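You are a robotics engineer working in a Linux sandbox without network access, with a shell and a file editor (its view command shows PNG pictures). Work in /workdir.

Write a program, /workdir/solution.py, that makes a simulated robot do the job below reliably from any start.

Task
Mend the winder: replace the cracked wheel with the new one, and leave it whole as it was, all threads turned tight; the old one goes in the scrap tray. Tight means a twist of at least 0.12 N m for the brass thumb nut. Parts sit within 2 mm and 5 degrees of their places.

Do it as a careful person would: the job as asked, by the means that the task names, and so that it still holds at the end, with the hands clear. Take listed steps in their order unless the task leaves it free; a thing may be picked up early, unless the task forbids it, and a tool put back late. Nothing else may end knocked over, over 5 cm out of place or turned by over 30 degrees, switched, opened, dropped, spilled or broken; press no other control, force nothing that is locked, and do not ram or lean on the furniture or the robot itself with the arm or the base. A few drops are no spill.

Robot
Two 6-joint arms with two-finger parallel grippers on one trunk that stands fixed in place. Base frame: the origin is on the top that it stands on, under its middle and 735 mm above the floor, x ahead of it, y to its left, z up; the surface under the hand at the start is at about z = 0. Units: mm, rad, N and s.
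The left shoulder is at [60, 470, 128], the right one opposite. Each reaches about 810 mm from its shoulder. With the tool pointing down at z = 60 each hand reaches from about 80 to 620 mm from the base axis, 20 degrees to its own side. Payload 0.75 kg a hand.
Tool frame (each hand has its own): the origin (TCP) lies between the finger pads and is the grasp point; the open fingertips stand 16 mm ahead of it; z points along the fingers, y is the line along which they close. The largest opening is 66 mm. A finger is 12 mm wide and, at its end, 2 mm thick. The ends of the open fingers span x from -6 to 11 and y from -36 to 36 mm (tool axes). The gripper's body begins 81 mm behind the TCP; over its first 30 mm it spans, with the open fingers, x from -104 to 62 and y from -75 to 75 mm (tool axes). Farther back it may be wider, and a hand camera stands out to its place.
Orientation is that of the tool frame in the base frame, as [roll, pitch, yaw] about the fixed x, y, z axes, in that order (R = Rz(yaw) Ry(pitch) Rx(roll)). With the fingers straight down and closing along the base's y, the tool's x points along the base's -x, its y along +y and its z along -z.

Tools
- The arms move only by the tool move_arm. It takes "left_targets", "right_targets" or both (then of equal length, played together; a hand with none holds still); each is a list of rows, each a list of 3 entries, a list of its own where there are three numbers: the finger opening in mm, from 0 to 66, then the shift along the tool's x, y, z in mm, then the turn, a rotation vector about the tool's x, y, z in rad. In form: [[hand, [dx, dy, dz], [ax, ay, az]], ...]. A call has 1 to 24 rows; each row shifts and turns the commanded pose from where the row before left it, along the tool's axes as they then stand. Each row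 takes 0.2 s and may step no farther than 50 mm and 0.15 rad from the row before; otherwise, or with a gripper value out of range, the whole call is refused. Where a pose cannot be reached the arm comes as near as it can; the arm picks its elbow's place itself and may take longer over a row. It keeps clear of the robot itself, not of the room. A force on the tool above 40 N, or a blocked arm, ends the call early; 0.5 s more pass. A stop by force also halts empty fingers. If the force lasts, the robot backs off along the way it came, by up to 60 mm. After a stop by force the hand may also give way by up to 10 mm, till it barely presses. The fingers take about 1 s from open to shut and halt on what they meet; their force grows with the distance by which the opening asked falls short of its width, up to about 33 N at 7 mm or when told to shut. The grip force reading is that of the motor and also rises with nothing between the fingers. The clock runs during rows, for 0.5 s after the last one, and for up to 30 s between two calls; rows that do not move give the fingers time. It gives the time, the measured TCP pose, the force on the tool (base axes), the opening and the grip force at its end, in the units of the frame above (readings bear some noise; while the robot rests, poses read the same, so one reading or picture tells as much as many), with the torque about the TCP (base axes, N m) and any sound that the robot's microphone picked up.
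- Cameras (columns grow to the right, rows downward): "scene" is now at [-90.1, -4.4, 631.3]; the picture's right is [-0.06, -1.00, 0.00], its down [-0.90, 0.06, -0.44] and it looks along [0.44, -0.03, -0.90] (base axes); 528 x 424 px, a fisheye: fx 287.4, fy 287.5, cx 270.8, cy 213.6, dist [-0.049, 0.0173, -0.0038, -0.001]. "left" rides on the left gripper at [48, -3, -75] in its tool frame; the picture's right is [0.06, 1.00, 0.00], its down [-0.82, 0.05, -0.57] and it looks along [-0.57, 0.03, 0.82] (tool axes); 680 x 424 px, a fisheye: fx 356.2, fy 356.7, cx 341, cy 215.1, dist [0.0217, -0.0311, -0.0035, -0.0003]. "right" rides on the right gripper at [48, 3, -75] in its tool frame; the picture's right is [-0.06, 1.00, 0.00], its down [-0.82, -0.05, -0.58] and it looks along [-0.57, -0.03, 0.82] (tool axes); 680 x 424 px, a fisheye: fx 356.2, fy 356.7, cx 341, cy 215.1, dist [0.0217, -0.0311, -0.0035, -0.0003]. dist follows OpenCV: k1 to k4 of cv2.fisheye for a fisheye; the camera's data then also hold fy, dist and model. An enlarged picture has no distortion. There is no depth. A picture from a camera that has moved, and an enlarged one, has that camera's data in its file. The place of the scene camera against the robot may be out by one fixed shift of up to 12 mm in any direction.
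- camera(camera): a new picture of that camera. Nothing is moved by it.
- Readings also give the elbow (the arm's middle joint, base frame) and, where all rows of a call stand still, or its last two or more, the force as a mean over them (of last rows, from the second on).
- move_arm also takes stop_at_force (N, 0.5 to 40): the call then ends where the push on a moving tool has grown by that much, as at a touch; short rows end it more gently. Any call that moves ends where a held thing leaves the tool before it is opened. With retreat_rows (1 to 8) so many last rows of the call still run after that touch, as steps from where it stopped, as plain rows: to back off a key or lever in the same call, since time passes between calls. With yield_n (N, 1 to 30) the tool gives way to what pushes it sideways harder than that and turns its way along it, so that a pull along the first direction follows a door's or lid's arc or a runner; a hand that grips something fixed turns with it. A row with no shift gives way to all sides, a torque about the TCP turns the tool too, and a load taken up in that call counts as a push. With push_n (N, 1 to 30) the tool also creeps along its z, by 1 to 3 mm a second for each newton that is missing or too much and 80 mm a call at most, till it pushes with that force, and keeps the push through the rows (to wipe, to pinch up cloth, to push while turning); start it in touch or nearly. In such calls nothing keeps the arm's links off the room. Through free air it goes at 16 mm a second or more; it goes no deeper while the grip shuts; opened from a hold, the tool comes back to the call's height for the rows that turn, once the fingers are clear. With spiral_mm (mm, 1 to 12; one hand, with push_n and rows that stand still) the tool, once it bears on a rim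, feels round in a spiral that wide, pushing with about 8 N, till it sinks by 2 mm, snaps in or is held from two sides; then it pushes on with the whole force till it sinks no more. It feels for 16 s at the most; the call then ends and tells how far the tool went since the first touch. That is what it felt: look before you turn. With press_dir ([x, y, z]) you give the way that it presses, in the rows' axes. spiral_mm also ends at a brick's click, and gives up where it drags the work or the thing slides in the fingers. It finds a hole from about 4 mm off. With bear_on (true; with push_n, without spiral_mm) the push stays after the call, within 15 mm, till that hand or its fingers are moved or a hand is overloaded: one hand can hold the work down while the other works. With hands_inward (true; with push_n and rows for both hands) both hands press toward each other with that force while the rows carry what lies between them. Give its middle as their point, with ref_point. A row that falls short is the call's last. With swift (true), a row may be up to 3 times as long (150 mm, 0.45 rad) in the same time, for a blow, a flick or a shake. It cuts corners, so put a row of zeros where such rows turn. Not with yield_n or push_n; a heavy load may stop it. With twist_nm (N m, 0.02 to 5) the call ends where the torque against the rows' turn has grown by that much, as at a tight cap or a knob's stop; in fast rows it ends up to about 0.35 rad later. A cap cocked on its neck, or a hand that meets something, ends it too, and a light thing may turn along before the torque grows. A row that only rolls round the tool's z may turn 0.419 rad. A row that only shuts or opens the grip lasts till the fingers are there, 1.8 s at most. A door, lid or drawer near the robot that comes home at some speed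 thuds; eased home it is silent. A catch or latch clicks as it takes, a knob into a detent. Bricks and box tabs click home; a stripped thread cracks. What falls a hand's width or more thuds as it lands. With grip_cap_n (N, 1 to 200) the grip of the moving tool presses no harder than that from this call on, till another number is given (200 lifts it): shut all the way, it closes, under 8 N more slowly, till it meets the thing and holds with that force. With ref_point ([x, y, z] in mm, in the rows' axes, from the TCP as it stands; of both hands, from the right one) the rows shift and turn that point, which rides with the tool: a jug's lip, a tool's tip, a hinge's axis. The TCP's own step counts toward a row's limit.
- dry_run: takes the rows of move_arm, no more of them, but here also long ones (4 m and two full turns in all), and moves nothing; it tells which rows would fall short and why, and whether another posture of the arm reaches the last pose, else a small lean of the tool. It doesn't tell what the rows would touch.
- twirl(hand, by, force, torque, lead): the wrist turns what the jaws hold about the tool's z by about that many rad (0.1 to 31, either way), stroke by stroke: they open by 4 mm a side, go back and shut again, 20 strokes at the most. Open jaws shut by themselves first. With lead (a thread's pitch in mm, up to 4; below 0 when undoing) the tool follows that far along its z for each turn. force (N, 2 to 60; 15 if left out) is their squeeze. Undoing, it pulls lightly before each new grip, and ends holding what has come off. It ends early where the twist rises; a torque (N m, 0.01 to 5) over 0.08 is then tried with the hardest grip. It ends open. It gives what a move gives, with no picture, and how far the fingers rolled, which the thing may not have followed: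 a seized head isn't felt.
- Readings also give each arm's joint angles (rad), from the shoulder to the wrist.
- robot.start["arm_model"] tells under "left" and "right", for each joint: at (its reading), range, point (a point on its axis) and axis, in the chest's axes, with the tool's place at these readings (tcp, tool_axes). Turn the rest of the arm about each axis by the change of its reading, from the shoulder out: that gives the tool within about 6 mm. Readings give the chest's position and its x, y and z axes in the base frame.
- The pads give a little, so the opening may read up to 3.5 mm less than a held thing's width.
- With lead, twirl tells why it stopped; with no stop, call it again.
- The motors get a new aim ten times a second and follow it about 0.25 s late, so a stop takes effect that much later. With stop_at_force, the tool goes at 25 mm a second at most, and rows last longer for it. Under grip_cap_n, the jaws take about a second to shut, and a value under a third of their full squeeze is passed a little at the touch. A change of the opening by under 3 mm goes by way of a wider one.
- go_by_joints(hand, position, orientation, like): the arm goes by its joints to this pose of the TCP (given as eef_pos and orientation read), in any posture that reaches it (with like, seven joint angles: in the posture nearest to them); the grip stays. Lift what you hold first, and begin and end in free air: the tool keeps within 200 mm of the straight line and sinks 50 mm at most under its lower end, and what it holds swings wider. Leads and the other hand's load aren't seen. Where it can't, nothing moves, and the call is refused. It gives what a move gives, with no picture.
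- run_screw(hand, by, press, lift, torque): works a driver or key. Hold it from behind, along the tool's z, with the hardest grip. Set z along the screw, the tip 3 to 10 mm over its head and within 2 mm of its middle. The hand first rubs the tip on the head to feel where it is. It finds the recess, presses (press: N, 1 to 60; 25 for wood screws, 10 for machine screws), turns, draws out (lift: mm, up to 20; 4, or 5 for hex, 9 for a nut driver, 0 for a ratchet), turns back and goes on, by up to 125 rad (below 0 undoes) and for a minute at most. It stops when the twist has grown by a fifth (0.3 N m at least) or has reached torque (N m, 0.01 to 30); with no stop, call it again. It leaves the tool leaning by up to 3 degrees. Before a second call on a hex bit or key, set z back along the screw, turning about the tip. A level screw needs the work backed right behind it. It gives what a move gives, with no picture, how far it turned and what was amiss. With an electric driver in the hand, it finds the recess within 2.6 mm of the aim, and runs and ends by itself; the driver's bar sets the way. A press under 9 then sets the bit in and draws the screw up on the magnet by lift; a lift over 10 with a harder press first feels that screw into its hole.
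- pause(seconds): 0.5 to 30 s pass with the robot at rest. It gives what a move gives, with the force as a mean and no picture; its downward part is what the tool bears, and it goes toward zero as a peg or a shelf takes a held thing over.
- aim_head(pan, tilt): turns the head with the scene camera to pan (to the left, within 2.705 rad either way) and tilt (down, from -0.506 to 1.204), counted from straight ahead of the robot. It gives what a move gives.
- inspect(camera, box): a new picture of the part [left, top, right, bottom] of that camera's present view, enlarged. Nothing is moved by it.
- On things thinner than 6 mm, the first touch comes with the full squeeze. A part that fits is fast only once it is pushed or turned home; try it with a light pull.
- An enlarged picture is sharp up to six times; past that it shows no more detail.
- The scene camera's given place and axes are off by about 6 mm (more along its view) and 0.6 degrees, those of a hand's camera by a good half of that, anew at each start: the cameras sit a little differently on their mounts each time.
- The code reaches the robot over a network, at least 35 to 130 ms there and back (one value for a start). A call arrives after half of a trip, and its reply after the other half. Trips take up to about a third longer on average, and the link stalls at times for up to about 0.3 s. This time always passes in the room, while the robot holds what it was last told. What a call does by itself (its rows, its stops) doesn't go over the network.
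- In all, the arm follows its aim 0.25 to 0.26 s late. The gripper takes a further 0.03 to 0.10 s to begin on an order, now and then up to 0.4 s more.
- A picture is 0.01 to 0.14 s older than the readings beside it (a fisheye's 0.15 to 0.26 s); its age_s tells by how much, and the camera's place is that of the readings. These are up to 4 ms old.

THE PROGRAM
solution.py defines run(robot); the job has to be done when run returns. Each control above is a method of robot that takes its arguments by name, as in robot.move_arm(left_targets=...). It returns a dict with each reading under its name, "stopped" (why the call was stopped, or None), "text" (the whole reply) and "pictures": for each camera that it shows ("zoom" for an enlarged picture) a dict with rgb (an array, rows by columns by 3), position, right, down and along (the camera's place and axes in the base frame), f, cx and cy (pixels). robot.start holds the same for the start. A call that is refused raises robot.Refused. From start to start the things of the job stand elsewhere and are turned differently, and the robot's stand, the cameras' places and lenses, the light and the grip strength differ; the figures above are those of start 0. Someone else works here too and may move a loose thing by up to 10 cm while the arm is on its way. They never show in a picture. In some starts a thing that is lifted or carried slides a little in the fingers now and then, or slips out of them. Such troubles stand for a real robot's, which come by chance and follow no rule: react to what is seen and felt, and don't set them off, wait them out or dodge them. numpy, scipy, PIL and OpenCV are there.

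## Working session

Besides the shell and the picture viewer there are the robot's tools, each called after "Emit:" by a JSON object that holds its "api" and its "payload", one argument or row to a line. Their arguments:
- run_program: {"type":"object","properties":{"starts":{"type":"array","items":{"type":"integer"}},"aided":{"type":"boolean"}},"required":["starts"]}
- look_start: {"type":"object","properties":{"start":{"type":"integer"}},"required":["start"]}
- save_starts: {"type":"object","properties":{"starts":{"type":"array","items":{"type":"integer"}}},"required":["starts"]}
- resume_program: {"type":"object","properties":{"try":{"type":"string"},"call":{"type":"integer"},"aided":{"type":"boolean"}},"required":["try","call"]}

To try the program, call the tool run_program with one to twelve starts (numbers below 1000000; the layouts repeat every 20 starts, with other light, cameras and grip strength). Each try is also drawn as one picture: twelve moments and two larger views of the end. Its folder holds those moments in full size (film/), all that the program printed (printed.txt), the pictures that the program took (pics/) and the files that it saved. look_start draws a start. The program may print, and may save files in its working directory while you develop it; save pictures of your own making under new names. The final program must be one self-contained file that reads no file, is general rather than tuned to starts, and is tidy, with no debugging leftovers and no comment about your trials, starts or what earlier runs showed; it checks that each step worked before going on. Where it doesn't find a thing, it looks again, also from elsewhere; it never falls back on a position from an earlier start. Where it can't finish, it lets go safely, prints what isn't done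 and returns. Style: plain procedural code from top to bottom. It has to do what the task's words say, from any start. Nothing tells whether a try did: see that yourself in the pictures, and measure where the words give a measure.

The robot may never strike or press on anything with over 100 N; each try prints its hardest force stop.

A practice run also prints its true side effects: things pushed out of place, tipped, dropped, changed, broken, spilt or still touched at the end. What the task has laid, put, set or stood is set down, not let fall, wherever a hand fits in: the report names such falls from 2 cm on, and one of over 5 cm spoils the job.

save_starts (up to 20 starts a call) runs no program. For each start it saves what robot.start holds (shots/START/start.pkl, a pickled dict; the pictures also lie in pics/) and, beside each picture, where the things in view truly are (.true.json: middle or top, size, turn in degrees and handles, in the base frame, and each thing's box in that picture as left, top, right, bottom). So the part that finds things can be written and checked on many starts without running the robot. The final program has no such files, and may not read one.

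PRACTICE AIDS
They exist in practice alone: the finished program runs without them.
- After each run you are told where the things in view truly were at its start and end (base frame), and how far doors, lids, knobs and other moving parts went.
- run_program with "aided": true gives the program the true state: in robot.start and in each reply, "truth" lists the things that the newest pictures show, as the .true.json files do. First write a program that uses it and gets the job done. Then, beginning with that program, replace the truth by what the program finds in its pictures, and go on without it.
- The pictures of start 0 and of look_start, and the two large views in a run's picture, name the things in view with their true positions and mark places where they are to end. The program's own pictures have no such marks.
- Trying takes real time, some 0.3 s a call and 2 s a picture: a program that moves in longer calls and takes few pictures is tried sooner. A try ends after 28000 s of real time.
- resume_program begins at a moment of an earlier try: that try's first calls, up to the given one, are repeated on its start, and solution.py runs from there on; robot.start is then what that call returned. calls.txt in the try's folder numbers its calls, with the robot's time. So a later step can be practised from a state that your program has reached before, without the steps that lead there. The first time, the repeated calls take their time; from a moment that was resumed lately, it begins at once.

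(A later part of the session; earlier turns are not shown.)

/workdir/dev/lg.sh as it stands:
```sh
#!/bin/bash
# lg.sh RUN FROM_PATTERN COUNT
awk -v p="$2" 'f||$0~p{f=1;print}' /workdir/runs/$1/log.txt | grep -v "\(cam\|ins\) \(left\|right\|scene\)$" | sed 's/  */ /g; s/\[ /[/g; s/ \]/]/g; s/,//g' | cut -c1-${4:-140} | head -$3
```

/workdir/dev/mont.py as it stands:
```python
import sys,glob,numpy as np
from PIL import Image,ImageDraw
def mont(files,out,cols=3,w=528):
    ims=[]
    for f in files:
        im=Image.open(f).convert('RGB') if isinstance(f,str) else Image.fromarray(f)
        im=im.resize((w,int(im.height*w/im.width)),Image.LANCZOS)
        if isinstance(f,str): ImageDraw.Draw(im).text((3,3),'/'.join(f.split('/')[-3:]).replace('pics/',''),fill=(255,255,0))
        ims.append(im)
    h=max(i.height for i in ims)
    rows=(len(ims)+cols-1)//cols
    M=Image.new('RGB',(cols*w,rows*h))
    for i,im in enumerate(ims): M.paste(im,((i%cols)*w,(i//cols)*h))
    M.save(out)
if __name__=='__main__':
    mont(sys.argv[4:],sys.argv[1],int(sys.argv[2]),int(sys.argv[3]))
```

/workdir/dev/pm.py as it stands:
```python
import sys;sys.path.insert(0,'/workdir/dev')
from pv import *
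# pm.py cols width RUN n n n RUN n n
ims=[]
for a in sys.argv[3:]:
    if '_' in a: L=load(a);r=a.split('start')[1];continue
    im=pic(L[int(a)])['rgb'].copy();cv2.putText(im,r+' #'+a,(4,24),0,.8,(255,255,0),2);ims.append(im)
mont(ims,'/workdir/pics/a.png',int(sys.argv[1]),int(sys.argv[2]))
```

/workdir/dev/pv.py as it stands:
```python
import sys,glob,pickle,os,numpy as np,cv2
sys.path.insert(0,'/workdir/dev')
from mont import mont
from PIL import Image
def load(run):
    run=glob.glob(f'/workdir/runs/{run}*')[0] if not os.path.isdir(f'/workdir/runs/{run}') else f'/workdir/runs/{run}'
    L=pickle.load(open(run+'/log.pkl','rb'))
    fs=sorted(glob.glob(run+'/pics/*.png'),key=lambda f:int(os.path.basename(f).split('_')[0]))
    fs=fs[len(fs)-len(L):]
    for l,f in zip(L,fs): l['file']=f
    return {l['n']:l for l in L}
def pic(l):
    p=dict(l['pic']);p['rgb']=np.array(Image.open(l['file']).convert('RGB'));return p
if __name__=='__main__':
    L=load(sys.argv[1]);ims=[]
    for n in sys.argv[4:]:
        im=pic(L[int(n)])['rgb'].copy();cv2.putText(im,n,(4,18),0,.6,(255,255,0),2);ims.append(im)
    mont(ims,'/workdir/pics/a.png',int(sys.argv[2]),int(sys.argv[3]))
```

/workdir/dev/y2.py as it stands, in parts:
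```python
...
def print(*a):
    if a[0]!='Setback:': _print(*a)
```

```bash
cd /workdir && dev/lg.sh 027_start229 "DROPPED" 16 150; echo; dev/lg.sh 027_start222 "#168" 60 150; python dev/pm.py 3 620 027_start229 $(python - <<'E'
import sys;sys.path.insert(0,'/workdir/dev')
from pv import *
L=load('027_start229');print(max(k for k in L if L[k]['cam']=='scene'))
E
)
```

```text
 #168 cam scene brass(178 52 19 54 90)
DROPPED thumb nut
SETBACK test drop
CHECKPOINT 168 STEP put_nut_aside
 #169 189.60 6r g32 [0.2 0.9 -23.9] L [220.4 48.7 145.2] F [-0.1 -0.1 -2.9] Tz -0.02 w 31.90 0.10 
 #170 190.70 2r g32 [-3.4 3.4 -14.1] L [222.4 44.5 161.1] F [-0.4 -0.2 -2.3] Tz -0.09 w 31.90 0.00 
 #171 194.30 15r g66 [193.6 186.1 -52.3] L [351.2 297.7 225.0] F [2.8 -2.1 -1.3] Tz -0.06 w 65.70 0.10 
 #172 195.10 1r g66 [0. 0. 0.] L [351.2 297.8 225.1] F [2.4 -1.6 -0.6] Tz -0.05 w 65.70 0.00 
 #173 196.20 aim_head R {'pan': 0.0 'tilt': 1.1} [345.5 -290.5 232.9] F [1.2 1.0 1.0] Tz 0.02 w 66.00 0.10 
survey 0.16 0.80 [219. -18.] -119.36 [243. -213.]
search new wheel 1 0.31 [200. 168. 6.]
search thumb nut 1 0.27 [190. 36. 6.]
plan 1.42 left 0.15 150.42
 #176 203.10 18r g66 [-143.2 -292.8 56.5] L [214.1 1.3 164.1] F [-2.6 7.7 -2.3] Tz 0.01 w 65.70 0.10 
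 #177 204.00 1r g66 [0. 0. 0.] L [214.3 0.8 164.2] F [-1.8 5.7 -1.3] Tz 0.03 w 65.70 0.00 
 loc 299 0.2/2 tcp [-15.6 -3.7 163.9] tilt [-1.3 -2.8] yaw -129 jump [10.2 -3. -0.3]
 #179 208.20 9r g40 [65.7 -13.1 14.1] L [167.1 44.4 140.5] F [2.4 -7.1 0.5] Tz -0.07 w 39.70 0.10 
 #180 209.80 5r g40 [8.4 0.3 34.3] L [164.7 44.9 115.5] F [0.5 -0.7 3.6] Tz -0.01 w 39.70 0.10 
hover [0.56 0.43 0.46]
fallen 8.16 80.27
see fallen False [-32.64 -54.47 17.] 80.27 80.27
edge
 #184 213.80 6r g40 [8.5 2.5 22.8] L [166.3 49.6 80.9] F [2.1 -6.7 -1.0] Tz 0.13 w 39.70 0.10 
fallen 8.98 30.38
 guess 30.38 [0.55 0.43 0.31]
 guess 40.57 [0.55 0.39 0.31]
 guess 0.00 [0.69 0.52 0.3]
see fallen False [-31.32 -53.09 15.68] 30.38 30.38
SETBACK the thumb nut does not stand after all
CHECKPOINT 188 STEP put_nut_aside
 #189 218.60 7r g40 [-11.3 0.5 -24.4] L [166.0 51.7 102.4] F [-0.1 -0.4 -4.0] Tz 0.03 w 39.70 0.10 
 #190 220.20 5r g40 [-22.7 0.9 -55.5] L [166.9 51.3 162.3] F [0.1 1.4 -3.9] Tz -0.02 w 39.70 0.10 
 #191 223.50 13r g66 [29.4 306.1 -68.] L [348.4 297.1 228.6] F [-4.8 2.3 -3.4] Tz 0.04 w 65.70 0.00 
 #192 224.30 1r g66 [0. 0. 0.] L [348.5 297.1 228.7] F [-4.8 1.9 -2.6] Tz 0.08 w 65.70 0.00 
 #193 225.40 aim_head R {'pan': 0.0 'tilt': 1.1} [345.4 -291.0 233.5] F [0.0 0.3 0.2] Tz 0.03 w 66.00 0.10 
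survey 0.16 0.80 [219. -18.] -119.36 [243. -213.]
search new wheel 1 0.32 [200. 168. 6.]
search thumb nut 1 0.26 [190. 36. 6.]
plan 2.02 left 0.15 150.55
 #196 232.70 18r g40 [26. -315.1 93.9] L [167.8 47.0 128.5] F [-0.3 6.3 -0.8] Tz -0.05 w 39.70 0.00 
 #197 233.90 3r g40 [4.3 -1.3 12.7] L [165.2 42.1 118.1] F [0.4 -1.8 1.5] Tz -0.03 w 39.70 0.10 
hover [0.53 0.43 0.49]
fallen 7.83 80.34
see fallen False [-32.27 -54.83 17.13] 80.34 80.34
edge
 #201 238.10 6r g40 [12.6 4.2 27.9] L [165.0 49.9 81.0] F [0.9 -6.9 -1.2] Tz 0.06 w 39.70 0.10 
fallen 9.11 31.74
 guess 31.74 [0.55 0.42 0.33]
 guess 40.81 [0.55 0.4 0.29]
 guess 0.00 [0.68 0.32 0.34]
see fallen False [-30.82 -52.14 15.88] 31.74 31.74
SETBACK the thumb nut does not stand after all
CHECKPOINT 205 STEP put_nut_aside
 #206 243.20 7r g40 [-11.3 0.4 -24.4] L [164.8 52.5 102.4] F [-0.1 -0.7 -3.6] Tz 0.05 w 39.70 0.10 
 #207 244.80 5r g40 [-23. 0.5 -55.4] L [165.8 47.4 160.4] F [0.1 0.4 -2.9] Tz 0.02 w 39.70 0.00 
 #208 248.00 13r g66 [30.9 309.5 -70.] L [346.6 299.5 229.4] F [-5.6 2.8 -4.0] Tz 0.04 w 65.70 0.20 
 #209 248.80 1r g66 [0. 0. 0.] L [346.7 299.5 229.5] F [-4.8 1.2 -2.0] Tz 0.05 w 65.70 0.20 
 #210 249.90 aim_head R {'pan': 0.0 'tilt': 1.1} [345.3 -291.1 233.7] F [0.3 -1.0 -0.4] Tz 0.02 w 66.00 0.00 
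survey 0.16 0.80 [219. -18.] -119.36 [243. -213.]
search new wheel 1 0.32 [200. 168. 6.]
```

```bash
cd /workdir && cat src/c_vis.py; cat dev/off.py
```

```text
# ---------------------------------------------------------------- pictures

def to_pixels(picture, points):
    """Pixels of points that are given in the camera's frame."""
    radius = np.maximum(np.hypot(points[..., 0], points[..., 1]), 1e-9)
    if "dist" in picture:
        angle = np.arctan2(radius, points[..., 2])
        scale = angle * np.polyval([*picture["dist"][::-1], 1], np.minimum(angle, 1.35) ** 2) / radius
    else:
        scale = 1 / np.maximum(points[..., 2], 1e-3)
    return points[..., :2] * scale[..., None] * picture["focal"] + picture["centre"]


def to_rays(picture, pixels):
    flat = (np.asarray(pixels, float) - picture["centre"]) / picture["focal"]
    radius = np.maximum(norm(flat, axis=-1, keepdims=True), 1e-9)
    angle = np.arctan(radius)
    if "dist" in picture:
        for _ in range(10):
            angle = radius / np.polyval([*picture["dist"][::-1], 1], np.minimum(angle, 1.35) ** 2)
    return np.concatenate([flat / radius * np.sin(angle), np.cos(angle)], -1)


def on_level(picture, camera, pixels, height):
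    rays = to_rays(picture, pixels) @ camera[:3, :3].T
    return camera[:3, 3] + rays * (height - camera[2, 3]) / np.minimum(rays[..., 2:], -1e-3)


def sample(image, pixels):
    return cv2.remap(image, np.clip(pixels, -9, 9999).astype(np.float32), None, cv2.INTER_LINEAR)


def prepared(picture, grey=None):
    """The picture with a map, from 0 to 1, of each colour of the job; the colour cast is taken out."""
    picture = dict(picture)
    smooth = cv2.GaussianBlur(picture["rgb"].astype(np.float32), (0, 0), 0.8)
    logs = np.log(smooth + 3)
    a, b, light = logs[..., 0] - logs[..., 1], logs[..., 1] - logs[..., 2], logs.mean(2)
    if grey is None:
        chroma = np.dstack([a, b])[::3, ::3][(abs(light - 4.9) < 0.6)[::3, ::3]]
        grey = np.array([0.06, 0.10], np.float32)
        for radius in (0.2, 0.12, 0.08, 0.06):
            near = chroma[norm(chroma - grey, axis=1) < radius]
            if len(near) > 30:
                grey = np.median(near, axis=0)
    a, b = a - grey[0], b - grey[1]
    blue = ramp(-a - b, 0.15, 0.32)
    red = ramp(a - 0.6 * abs(b), 0.25, 0.5)
    yellow = ramp(b - a, 0.08, 0.25) * ramp(b, 0.2, 0.3)
    colourless, around = (1 - blue) * (1 - red) * (1 - yellow), np.ones((51, 51))
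    bright, brightest_near = np.percentile(light, 80), cv2.dilate(light, around)
    axes = np.array([picture["right"], picture["down"], picture["along"]]).T
    picture.update(
        focal=np.array([picture["f"], picture.get("fy", picture["f"])]),
        centre=np.array([picture["cx"], picture["cy"]]),
        camera=frame(picture["position"], turn(turn_vector(axes))),
        grey=grey, tones=np.sqrt(smooth), light=light, blue=blue, red=red, yellow=yellow,
        brass=ramp(b, 0.55, 0.8) * ramp(a, 0.75, 0.55),
        gold=ramp(b + 0.4 * ramp(smooth[..., 0], 150, 230), 0.5, 0.75) * ramp(a, 0.75, 0.55) * yellow,
        dim=ramp(bright - light, 0.3, 0.6) * (1 - blue) * (1 - red),
        brown=ramp(a, 0.08, 0.15) * ramp(b - a, 0.22, 0.08) * (1 - red),
        black=ramp(brightest_near - light, 0.6, 0.9) * colourless,
        dark=ramp(np.maximum(brightest_near, bright) - light, 0.5, 0.85) * colourless,
        white=ramp(brightest_near - light, 0.65, 0.4) * colourless,
        lighter=ramp(light - cv2.erode(light, around), 0.5, 0.8) * colourless,
        pale=ramp(light, 4.05, 4.35) * (1 - blue) * (1 - red) * ramp(b, 0.45, 0.3),
        ground=np.maximum(ramp(-a - b, 0.06, 0.18), red))
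    picture["bench"] = np.maximum(blue, picture["pale"])
    for colour in ("black", "dark", "dim", "brass", "gold", "brown", "red", "bench"):
        picture["not " + colour] = 1 - picture[colour]
    return picture


def take_picture(robot, camera):
    return dict(prepared(robot.camera(camera=camera)["pictures"][camera]), robot=robot, source=camera)


def enlarged(picture, point, half):
    """A new picture of half so many pixels round this point of the camera's frame, and its camera in that frame."""
    middle = np.clip(to_pixels(picture, point), half, np.subtract(picture["rgb"].shape[1::-1], half)).astype(int)
    reply = picture["robot"].inspect(camera=picture["source"], box=np.r_[middle - half, middle + half].tolist())
    zoom = prepared(reply["pictures"]["zoom"], picture["grey"])
    return zoom, inv(picture["camera"]) @ zoom["camera"]


# ---------------------------------------------------------------- finding things by their colours
# A pattern lists, for places x, y in a thing's frame, a colour, a height and the region there that should show it.

def winder_pattern(x, y):
    edge = outside_box(x, y, BODY_X, BODY_Y)
    inside, outside = (-10 < edge) & (edge < -2), (2 < edge) & (edge < 12)
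    corners = [inside & (np.hypot(x - cx, y - cy) < 30) for cx in BODY_X for cy in BODY_Y]
    felt = np.hypot(x - FELT_CENTRE[0], y - FELT_CENTRE[1]) / FELT_RADIUS
    return [*(("pale", height, corner) for corner in corners for height in (MAT_TOP + 10, BODY_TOP - 3)),
            ("ground", PLATE_TOP, outside), ("ground", MAT_TOP + 4, outside),
            ("red", PLATE_TOP, felt < 0.9), ("pale", PLATE_TOP, (1.2 < felt) & (felt < 1.6))]


def tray_pattern(x, y):
    edge, rim = outside_box(x, y, TRAY_X, TRAY_Y), TRAY_RIM - TRAY_FLOOR
    return [("red", rim, edge < 0), ("not bench", rim, (-8 < edge) & (edge < 0)),
            ("not red", rim, (1 < edge) & (edge < 8))]


def part_pattern(part):
    def pattern(x, y):
        radius = np.hypot(x, y)
        if part is NUT:
            return [("brass", 9, (6 < radius) & (radius < 13)), ("not brass", 9, (13 < radius) & (radius < 21))]
        hub, tyre = (12 < radius) & (radius < 18), (20 < radius) & (radius < 25)
        if part is OLD_WHEEL:
            return [("yellow", PART_HEIGHT, hub), ("brown", PART_HEIGHT, tyre)]
        return [("white", PART_HEIGHT, hub), ("not black", 7, (31 < radius) & (radius < 36)),
                *(("black", PART_HEIGHT, tyre & (way > 0.7 * radius)) for way in (x, y, -x, -y))]
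    return pattern


def standing_pattern(part):
    def pattern(x, y):
        colour, radius = part["colour"], part["radius"]
        return [*((colour, 1.7 * radius, (abs(x / radius - end) < 0.3) & (abs(y) < 5)) for end in (-0.35, 0.35)),
                *(("not " + colour, radius, np.hypot(x - end, y) < 6) for end in (-radius - 12, radius + 12)),
                *(("not " + colour, 1.7 * radius, np.hypot(x, y - side) < 6) for side in (-18, 18))]
    return pattern


def match(picture, camera, pattern, size, centre, reach, cell, yaws=(0.0,), weight=None):
    """The pose within reach of centre, at its height, where the pattern fits best, and how well (0 to 1)."""
    def square(half):
        steps = np.arange(-round(half / cell), round(half / cell) + 1) * cell
        return np.stack(np.meshgrid(steps, steps, 0.0, indexing="ij"), -1)[:, :, 0]

    area, patch = centre + square(reach + size), square(size)
    views = [sample(picture[colour], to_pixels(picture, apply(inv(camera), area + UP * height)))
             for colour, height, _ in pattern(np.zeros(1), np.zeros(1))]
    places = area[len(patch) // 2:-(len(patch) // 2), len(patch) // 2:-(len(patch) // 2)]
    best, pose = -1.0, None
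    for yaw in yaws:
        x, y, _ = np.moveaxis(patch @ turn(UP * yaw), 2, 0)
        score = weight(places) if weight else 1.0
        for view, (_, _, region) in zip(views, pattern(x, y)):
            score = score * cv2.matchTemplate(view, np.float32(region / region.sum()), cv2.TM_CCORR)
        if score.max() > best:
            best, pose = score.max(), frame(places.reshape(-1, 3)[score.argmax()], turn(UP * yaw))
    return pose, best


# ---------------------------------------------------------------- fitting outlines
# An outline is (points, tangents, colour inside, colour outside); it runs anticlockwise seen from above.

def circle(radius, centre, count=40):
    angle = np.arange(count) * 2 * np.pi / count
    spokes = np.c_[np.cos(angle), np.sin(angle), np.zeros(count)]
    return centre + radius * spokes, np.cross(UP, spokes)


def find_edges(picture, view, outline, reach):
    """Search across the outline for its edge: the pixels, the normals and where one was found."""
    points, tangents, inner, outer = outline
    pixels = to_pixels(picture, apply(view, points))
    along = to_pixels(picture, apply(view, points + 0.1 * tangents)) - pixels
    normals = along[:, ::-1] * [-1, 1] / np.maximum(norm(along, axis=1), 1e-9)[:, None]
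    steps = np.arange(-reach - 4, reach + 4.1, 0.5)
    lines = pixels[:, None] + steps[:, None] * normals[:, None]
    slope = norm(gaussian_filter1d(sample(picture["tones"], lines), 1.2, axis=1, order=1), axis=2)[:, 6:-6]
    if "smooth" in (inner, outer):
        way = 1 if inner == "smooth" else -1
        rough = np.maximum.accumulate(slope[:, ::way] > 5 * np.median(slope[:, ::way][:, :8]), axis=1)
        fitting = (rough & (rough.cumsum(1) < 7))[:, ::way]
    else:
        fitting = np.minimum(gaussian_filter1d(sample(picture[inner], lines), 1.5, axis=1)[:, :-12],
                             gaussian_filter1d(sample(picture[outer], lines), 1.5, axis=1)[:, 12:])
    steps = steps[6:-6]
    merit = (fitting > 0.4) * fitting * slope * (1 - 0.4 * abs(steps) / (reach + 1))
    row = np.arange(len(points))
    best = np.clip(merit.argmax(1), 3, len(steps) - 4)
    best += slope[row[:, None], best[:, None] + np.arange(-2, 3)].argmax(1) - 2
    before, peak, after = (slope[row, best + k] for k in (-1, 0, 1))
    fraction = np.clip(0.5 * (before - after) / np.minimum(before - 2 * peak + after, -1e-6), -1, 1)
    return pixels + (steps[best] + 0.5 * fraction)[:, None] * normals, normals, merit.max(1) > 0


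def fit_outlines(picture, guess, outlines, spread, pivot, reaches, grain=0.6):
    """Adjust a thing's pose in the camera's frame till its outlines lie on the picture's edges.

    spread is how far off the guess may be (shift, and turn about pivot, in the thing's axes).
    Returns the pose, which outline points fit, and the spread that remains.
    """
    points = np.vstack([outline[0] for outline in outlines])
    prior = np.diag(1 / np.square(spread))
    change = np.zeros(6)

    def view(change):
        return guess @ frame(pivot + change[:3], turn(change[3:])) @ frame(-np.asarray(pivot))

    def misses(change):
        return ((to_pixels(picture, apply(view(change), points)) - edges) * normals).sum(1)

    for reach in reaches:
        matches = [find_edges(picture, view(change), outline, reach) for outline in outlines]
        edges, normals, found = (np.concatenate(part) for part in zip(*matches))
        for scale in np.geomspace(reach, max(grain, reach / 15), 5):
            miss = misses(change)
            jacobian = np.stack([misses(change + unit * 1e-4) - miss for unit in np.eye(6)], 1) / 1e-4
            weight = found / (1 + (miss / scale) ** 2) ** 2 / max(scale, 1) ** 2
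            normal_matrix = jacobian.T @ (jacobian * weight[:, None]) + prior
            change = change - np.linalg.solve(normal_matrix, jacobian.T @ (weight * miss) + prior @ change)
    return view(change), found & (abs(misses(change)) < 2 * grain), np.sqrt(np.diag(inv(normal_matrix)))


def finger_outlines(opening):
    """The fingers' edges as the hand camera sees them, in the tool's frame."""
    edges = (((9.6, 0, 16.07), (-1, 0, 0), np.linspace(2.5, 9.3, 8), 1),
             ((-1.26, 0, 16.07), (-0.168, 0, -1), np.linspace(2, 50, 16), 1),
             ((9.6, -2.05, 16.07), (0.237, 0.309, -1), np.linspace(3, 30, 14), -1))
    outlines = []
    for sign in (1, -1):
        for corner, way, distances, sense in edges:
            points = (np.add(corner, [0, opening / 2, 0]) + distances[:, None] * way) * [1, sign, 1]
            tangents = np.tile(np.multiply(way, [1, sign, 1]) * sense * sign, (len(points), 1))
            outlines.append((points, tangents, "dim", "not dim"))
    return outlines


def fit_mount(picture, mount, opening):
    """Where the hand camera sits, from the open fingers in its picture, and how well they fit (0 to 1)."""
    best = mount, 0.0
    for depth in (0, 7, -7, 14, -14):
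        view, fits, _ = fit_outlines(picture, frame(UP * depth) @ inv(mount), finger_outlines(opening),
                                     [4, 4, 4, 0.005, 0.005, 0.005], mount[:3, 3], (30, 15, 7, 4))
        if fits.mean() > best[1]:
            best = inv(view), fits.mean()
    return best


def winder_outlines(eye):
    """The red felt disc and those rounded top edges that stand against the mat, seen from eye."""
    outlines = [(*circle(FELT_RADIUS, FELT_CENTRE, 20), "red", "pale")]
    (x0, x1), (y0, y1) = BODY_X, BODY_Y
    corners = np.array([[x, y, BODY_TOP - BODY_ROUNDING] for x, y in ((x0, y0), (x1, y0), (x1, y1), (x0, y1))])
    for start, end in zip(corners, np.roll(corners, -1, axis=0)):
        along = (end - start) / norm(end - start)
        out = np.cross(along, UP)
        sight = eye - (start - BODY_ROUNDING * out)
        if sight @ out < BODY_ROUNDING:
            angle = np.arctan2(sight[2], sight @ out) - np.arccos(BODY_ROUNDING / np.hypot(sight[2], sight @ out))
            graze = BODY_ROUNDING * ((np.cos(angle) - 1) * out + np.sin(angle) * UP)
            points = start + graze + np.arange(9, norm(end - start) - 9, 3.0)[:, None] * along
            outlines.append((points, np.tile(along, (len(points), 1)), "pale", "ground"))
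    return outlines


def fit_winder(picture, guess, doubt, wheel=None):
    """The winder's pose in the camera's frame, from a guess that is this many mm off, or None."""
    steps, doubt = 25 * np.arange(-(doubt // 20), doubt // 20 + 1), min(doubt, 20)
    reach = np.clip(picture["f"] * 1.5 * doubt / norm(apply(guess, UP * PLATE_TOP)), 12, 45)
    hub = face_outlines(wheel["faces"][0], wheel["seat"]) if wheel else []
    best, most = None, 50
    picture["fit"] = 0, np.zeros(6)  #dbg
    for shift in product(steps, steps, [0]):
        view = guess @ frame(shift)
        for reaches in (np.geomspace(reach, 8, 3), (6, 3)):
            view, fits, left = fit_outlines(picture, view, winder_outlines(inv(view)[:3, 3]) + hub,
                                            [doubt] * 3 + [doubt / 200] * 3, UP * 80, reaches)
        picture["fit"] = max(picture["fit"], (fits.sum(), left), key=lambda f: f[0])  #dbg
        if fits.sum() >= most and left[:3].max() < 1.0 and left[3:5].max() < 0.012:
            best, most = view, fits.sum()
    return best


def face_outlines(face, level=0.0):
    return [(*circle(radius, UP * (level + height), 151), inside, outside) for radius, height, inside, outside in face]


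def shows_groove(picture, view):
    """Whether the wheel's hub has the ring groove that only its top has."""
    spokes = np.stack([circle(radius, UP * PART_HEIGHT)[0] for radius in np.arange(7, 18, 0.5)], 1)
    light = sample(picture["light"], to_pixels(picture, apply(view, spokes)))
    banks = np.minimum(np.maximum.accumulate(light, 1), np.maximum.accumulate(light[:, ::-1], 1)[:, ::-1])
    return np.median((banks - light).max(1)) > 0.08


def fit_part(picture, camera, part, guess, reach, spread):
    """The pose of a part that is within reach of the guess, or None, and whether it shows its underside."""
    view = inv(camera) @ guess
    spot, score = match(picture, inv(view), part_pattern(part), 37, np.zeros(3), reach, 1.0)
    original = picture  #dbg
    if score > part["match"]:  # glare can wash the colours out, but leaves the edges
        view = view @ spot
    if part is NUT:
        picture, lens = enlarged(picture, apply(view, UP * PART_HEIGHT), 61)
        camera, view = camera @ lens, inv(lens) @ view
        scale = picture["f"] / norm(view[:3, 3])
        reaches, grain = scale * np.array([2.5, 1.5, 1.0]), 0.25 * scale
    else:
        reaches, grain = np.geomspace(5 * picture["f"] / norm(view[:3, 3]), 3, 4), 0.6
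    tries = [fit_outlines(picture, view, face_outlines(face), spread, UP * PART_HEIGHT / 2, reaches, grain)
             for face in part["faces"]]
    side = np.argmax([fits.mean() * favour for (_, fits, _), favour in zip(tries, (1.0, 1.4))])
    view, fits, _ = tries[side]
    original["part fit"] = score, *[t[1].mean() for t in tries]  #dbg
    if fits.mean() < 0.58:
        return None, False
    return camera @ view, side == 1 or (part is NEW_WHEEL and not shows_groove(picture, view))


def surface_of(part):
    """Points on the part, counted from its centre, and the outward area that each stands for."""
    spokes, radius = circle(1, 0, 24)[0], part["radius"]
    points = [spokes * radius + UP * height * PART_HEIGHT / 3 for height in (-1, 0, 1)]
    areas = [spokes * radius * PART_HEIGHT / 3] * 3
    for ring, side in product(np.arange(0.125, 1, 0.25) * radius, (UP, -UP)):
        points.append(spokes * ring + side * PART_HEIGHT / 2)
        areas.append(np.tile(side * ring * radius / 4, (len(spokes), 1)))
    return np.vstack(points), np.vstack(areas)


def fit_fallen(picture, camera, part, spot, fingers):
    """The rough pose of a part that rests near the spot in any position, or None; the fingers are left out."""
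    skin = picture[part["colour"]]
    merits = np.dstack([skin - 0.5, 0.7 * skin - 0.3 * picture["bench"] - 0.2 if part is NUT else 0.15 - skin])
    for finger in fingers:
        cv2.fillConvexPoly(merits, cv2.convexHull(to_pixels(picture, finger).astype(np.int32)), (-0.1, -0.1))
    merits = cv2.GaussianBlur(merits, (0, 0), 2)
    points, areas = surface_of(part)

    def poses(trials):
        x, y, lift, tilt, way = trials
        height = lift + part["radius"] * abs(np.sin(tilt)) + PART_HEIGHT / 2 * abs(np.cos(tilt))
        return spot + np.c_[x, y, height], Rotation.from_euler("yz", np.c_[tilt, way]).as_matrix()

    def misfit(trials):
        centres, axes = poses(trials)
        rays = centres[:, None] + points @ axes.transpose(0, 2, 1) - camera[:3, 3]
        sizes = np.maximum(-(areas @ axes.transpose(0, 2, 1) * rays).sum(2), 0) / norm(rays, axis=2) ** 3
        rim, hub = np.moveaxis(sample(merits, to_pixels(picture, rays @ camera[:3, :3])), 2, 0)
        return -(sizes * np.where(norm(points[:, :2], axis=1) < min(HUB_RADIUS, part["radius"] - 1), hub, rim)).sum(1)

    def search(tilts, favour):
        best = differential_evolution(misfit, [(-35, 35), (-35, 35), (-3, 25), tilts, (-2, 2)], strategy="rand1bin",
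                                      maxiter=150, popsize=40, seed=0, polish=False, vectorized=True,
                                      updating="deferred")
        (centre,), (axes,) = poses(best.x)
        return -favour * best.fun * (norm(centre - camera[:3, 3]) / part["radius"]) ** 2, frame(centre, axes)

    # The nut needs some favour, as it glares, and more when it stands, as its face then mirrors the dark mat.
    kinds = [((-STEEP, STEEP), 2.7), ((1.4, np.pi - 1.4), 3.0)] if part is NUT else [((-np.pi / 2, np.pi / 2), 1.0)]
    score, pose = max((search(*kind) for kind in kinds), key=lambda found: found[0])
    log('fallen', score, np.degrees(tilt_of(pose)))
    return levelled(backed(pose, PART_HEIGHT / 2)) if score > 1.45 else None


import sys,json,pickle,time,os,glob
os.system('cat /workdir/src/[a-d]_*.py > /tmp/core.py')
sys.path[:0]=['/tmp','/workdir/dev']
import core
from core import *
core.log=lambda *a:None
from pv import load,pic
from mont import mont
np.set_printoptions(precision=2,suppress=True,linewidth=200)
def overlay(p,view,outlines,reach=None,box=None,k=2):
    im=cv2.resize(p['rgb'],None,fx=k,fy=k,interpolation=cv2.INTER_CUBIC)
    f=lambda u:tuple(int(round(v)) for v in (u+.5)*k-.5)
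    U=[]
    for o in outlines:
        for u in to_pixels(p,apply(view,o[0])): cv2.circle(im,f(u),1,(0,255,0),-1);U.append(u)
        if reach:
            e,n,ok=find_edges(p,view,o,reach)
            for u in e[ok]: cv2.circle(im,f(u),1,(255,0,255),-1)
    if box:
        c=(np.mean(U,0)*k).astype(int);im=cv2.getRectSubPix(im,(2*box*k,2*box*k),tuple(map(float,c)))
    return im
def readpose(l):
    r=l['read'];s=l['cam']
    return frame(r[s+'_eef_pos'],Rotation.from_euler('xyz',r[s+'_orientation']).as_matrix())
def truthW(l,L):
    T={}
    for k in L:
        if k<=l['n']: T.update({t['name']:t for t in L[k]['truth'] or []})
    w=T['bench winder'];R=turn(UP*np.radians(w['yaw']))
    return frame(np.array([*w['centre'][:2],0])-R@[5,8,0],R),T
def camW(l,L):
    """prepared picture and camera pose in the winder's frame"""
    p=prepared(pic(l));W,T=truthW(l,L)
    v=fit_winder(p,inv(p['camera'])@W,20)
    if v is not None: v=fit_winder(p,v,6)
    return p,(None if v is None else inv(v)),W,T
class Replay:
    def __init__(s,l): s.l=l
    def inspect(s,**k): return {'pictures':{'zoom':pic(s.l)}}
def state(r,n):
    k=lambda x:int(x.split('state')[-1][:-4])
    return pickle.load(open(max((x for x in glob.glob(f'/workdir/runs/{r}/state*.pkl') if k(x)<=n),key=k),'rb'))
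```

```bash
cd /workdir && grep -n "SETBACK\|plan\|search thumb" runs/027_start229/log.txt | head -12; sed -n '/#12[5-9]\|#13[0-9]/p' runs/027_start229/log.txt | cut -c1-200; dev/lg.sh 027_start220 "#197" 50 130 | grep -v "^ #"; grep "cam " runs/027_start220/log.txt | awk '{print $1,$3}' | sed -n '/#19[89]/,$p' | head -20 | tr '\n' ' '; grep "cam \|ins " runs/027_start222/log.txt | awk '{print $1,$2,$3}' | sed -n '/#17[89]/,$p' | head -10 | tr '\n' ' '
```

```text
23:search thumb nut 1 0.80 [192.   54.   76.7]
24:plan 0.45 left 0.00 107.62
185:SETBACK stopped in row 7 (left hand): the held thing left the tool; the commanded pose is now the measured one
197:search thumb nut 1 0.36 [94. 10.  6.]
198:plan 14.17 left -0.20 179.55
199:SETBACK no hand can get at the thumb nut
206:search thumb nut 1 0.36 [96. 12.  6.]
207:plan 12.09 left -0.20 179.81
208:SETBACK no hand can get at the thumb nut
215:search thumb nut 1 0.37 [96. 12.  6.]
216:plan 12.10 left -0.20 179.81
217:SETBACK no hand can get at the thumb nut
  #125 133.90 7r g16 [  0.   -1.4 -10.6] L  [208.2, 68.1, 99.0] F [-0.8, -1.1, -3.7] Tz -0.07 w 24.90 28.60  
  #126 cam left brass(201, 67, 89, 42, 0)
  #127 ins left
  #128 135.70 4r g16 [-0.9 -0.5 -9.5] L  [207.3, 70.0, 106.2] F [0.0, 0.1, -4.9] Tz 0.02 w 24.90 27.80  
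  #129 cam left brass(200, 68, 96, 42, 1)
  #130 ins left
  #131 137.10 2r g16 [ 0.7 -1.9 -3.9] L  [207.7, 68.0, 111.4] F [-0.2, 0.0, -3.5] Tz 0.08 w 24.90 27.70  
  #132 138.20 2r g16 [-0.7 -0.4 -9.7] L  [208.5, 67.5, 120.8] F [-0.1, 0.2, -4.6] Tz -0.03 w 24.90 28.10  
  #133 140.10 15r g16 [-6.7 54.   2.9] L  [204.1, 78.3, 126.4] F [-1.8, 5.6, -1.2] Tz -0.05 w 16.40 0.10 row 7 (left hand): the held thing left the tool; the comman 
  #134 141.10 1r g36 [0. 0. 0.] L  [204.9, 77.5, 126.0] F [-1.6, 5.7, -1.4] Tz -0.01 w 36.40 0.20  
  #135 142.90 6r g36 [ -2.4  -0.5 -23.8] L  [205.1, 77.5, 141.5] F [0.3, -0.5, -2.7] Tz -0.04 w 36.40 0.00  
  #136 143.80 2r g36 [ -1.7  -0.4 -16.6] L  [205.4, 77.0, 157.5] F [0.7, 0.1, -2.3] Tz 0.04 w 36.40 0.00  
  #137 147.80 17r g66 [-173.6  193.   -39.6] L  [356.4, 311.1, 220.4] F [-2.6, 0.1, -2.6] Tz 0.06 w 65.90 0.00  
  #138 148.60 1r g66 [0. 0. 0.] L  [356.7, 311.6, 220.6] F [-1.9, 1.4, -2.8] Tz 0.07 w 65.90 0.10  
  #139 149.70 aim_head R {'pan': 0.0, 'tilt': 1.1} [357.9, -292.0, 222.6] F [-0.6, -0.1, -0.1] Tz 0.00 w 65.90 0.20  
DROPPED cracked wheel
SETBACK test drop
CHECKPOINT 197 STEP scrap_old_wheel
survey 0.18 0.64 [273. 27.] -98.73 [336. 201.]
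search new wheel 1 0.43 [172. 18. 6.]
search cracked wheel 1 0.16 [318. 128. 6.]
plan 0.62 left 0.00 77.43
hover [0.15 0.18]
fallen 2.86 55.69
 guess 55.69 [0.83 1.]
see fallen True [-105.75 15.33 30.47] 55.69 55.14
plan 3.83 left -0.60 253.99
hover [0.46 0.62] [-109.83 14.32 24.75] [8.55 -45.37]
see cra [0.47 0.65] [-110.46 13.58 25.05] [8.92 -45.78]
see cra [0.19 0.44]
see cra [0.19 0.44]
SETBACK the cracked wheel is not where it was expected
CHECKPOINT 218 STEP scrap_old_wheel
survey 0.18 0.64 [273. 27.] -98.73 [336. 201.]
search new wheel 1 0.43 [172. 18. 6.]
search cracked wheel 1 0.17 [316. 128. 6.]
plan 0.64 left 0.00 77.22
 loc 133 0.3/7 tcp [-10.3 -6.5 162.8] tilt [-3.4 3.1] yaw -145 jump [5.4 -8.1 -2.4]
hover [0.14 0.13]
fallen 2.78 55.79
 guess 55.79 [0.86 0.97]
see fallen True [-104.86 15.39 29.07] 55.79 54.79
#178 cam left #181 cam left #182 ins left #183 cam left #185 cam left #186 ins left #187 ins left #188 ins left #194 cam scene #195 ins scene 
```

```bash
cd /workdir && python - <<'E'
import sys;sys.path.insert(0,'/workdir/dev')
from pv import *
for r in ['027_start229','027_start220']:
    L=load(r);print([ (k,L[k]['cam'][0]+'z'*L[k]['zoom']) for k in L if 138<k<144 and '9' in r[-1] or 197<k<220])
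E
dev/lg.sh 027_start220 "#197" 50 130 | sed -n 12,45p
```

```text
[(140, 's'), (141, 'sz'), (143, 's')]
[(201, 's'), (202, 'sz'), (205, 'l'), (206, 'l'), (213, 'l'), (215, 'l'), (217, 'l'), (218, 'l')]
 #203 234.50 15r g66 [-113.3 -104.2 103.4] L [313.8 131.7 135.0] F [-4.0 6.1 -0.7] Tz 0.03 w 65.60 0.10 
 #204 235.90 4r g66 [0.4 0.8 20.7] L [316.8 127.9 119.1] F [1.0 0.2 1.7] Tz 0.02 w 65.60 0.20 
hover [0.15 0.18]
fallen 2.86 55.69
 guess 55.69 [0.83 1.]
see fallen True [-105.75 15.33 30.47] 55.69 55.14
 #207 240.40 8r g66 [-2.9 0.4 -36.6] L [315.2 129.3 140.6] F [0.9 -0.2 -3.4] Tz -0.02 w 65.60 0.20 
 #208 241.60 3r g66 [-2.9 1. -21.2] L [316.4 127.7 162.1] F [0.4 -1.7 -3.5] Tz -0.05 w 65.60 0.10 
 #209 245.30 15r g66 [126.3 91.3 -70.4] L [360.9 289.1 225.3] F [3.8 -2.6 0.2] Tz -0.04 w 65.60 0.20 
 #210 246.10 1r g66 [0. 0. 0.] L [361.0 289.4 225.6] F [3.6 -2.4 0.9] Tz -0.06 w 65.60 0.00 
plan 3.83 left -0.60 253.99
 #211 251.70 22r g66 [85.3 -152.3 62.6] L [329.8 111.2 134.3] F [-5.2 6.5 -2.8] Tz -0.04 w 65.60 0.10 
 #212 252.90 3r g66 [2.4 -9.9 16.2] L [329.9 108.0 106.8] F [6.3 -7.4 -1.3] Tz 0.04 w 65.60 0.10 
hover [0.46 0.62] [-109.83 14.32 24.75] [8.55 -45.37]
 #214 254.30 3r g66 [-3.8 1.7 18.4] L [322.6 117.4 91.7] F [5.9 -8.0 0.0] Tz 0.05 w 65.60 0.00 
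see cra [0.47 0.65] [-110.46 13.58 25.05] [8.92 -45.78]
 #216 257.20 9r g66 [2.7 -3.5 42.9] L [313.5 126.8 61.6] F [-1.2 2.4 1.3] Tz -0.07 w 65.60 0.10 
see cra [0.19 0.44]
see cra [0.19 0.44]
SETBACK the cracked wheel is not where it was expected
CHECKPOINT 218 STEP scrap_old_wheel
 #219 259.90 8r g66 [-6.6 12.2 -33.2] L [313.2 127.8 84.4] F [1.0 -0.9 -3.3] Tz -0.06 w 65.60 0.00 
 #220 261.70 6r g66 [-14. 30.8 -69.6] L [315.6 127.0 163.1] F [0.2 -0.3 -3.4] Tz -0.02 w 65.60 0.10 
 #221 266.80 22r g66 [-100.4 119.6 -35.4] L [360.1 291.7 225.8] F [5.8 -3.6 0.1] Tz 0.05 w 65.60 0.00 
 #222 267.60 1r g66 [0. 0. 0.] L [360.0 291.9 225.9] F [5.9 -3.5 1.8] Tz 0.08 w 65.60 0.00 
 #223 268.70 aim_head R {'pan': 0.0 'tilt': 1.1} [358.7 -292.3 222.3] F [0.4 0.1 0.0] Tz 0.01 w 66.00 0.00 
survey 0.18 0.64 [273. 27.] -98.73 [336. 201.]
search new wheel 1 0.43 [172. 18. 6.]
search cracked wheel 1 0.17 [316. 128. 6.]
plan 0.64 left 0.00 77.22
 #226 276.50 15r g66 [-112.7 -237.8 74.1] L [265.2 44.8 165.6] F [-3.0 7.1 -2.1] Tz 0.05 w 65.60 0.00 
 #227 277.40 1r g66 [0. 0. 0.] L [265.2 44.6 165.2] F [-2.4 6.1 -1.9] Tz 0.04 w 65.60 0.00 
 loc 133 0.3/7 tcp [-10.3 -6.5 162.8] tilt [-3.4 3.1] yaw -145 jump [5.4 -8.1 -2.4]
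 #229 281.30 9r g66 [79. 59.8 17.2] L [311.9 128.2 139.4] F [4.8 -5.8 0.2] Tz 0.02 w 65.60 0.10 
```

```bash
cd /workdir && python dev/pm.py 3 620 027_start229 141 027_start220 202 206 213 215 217 027_start222 175 183 185
```

```text
(no output)
```

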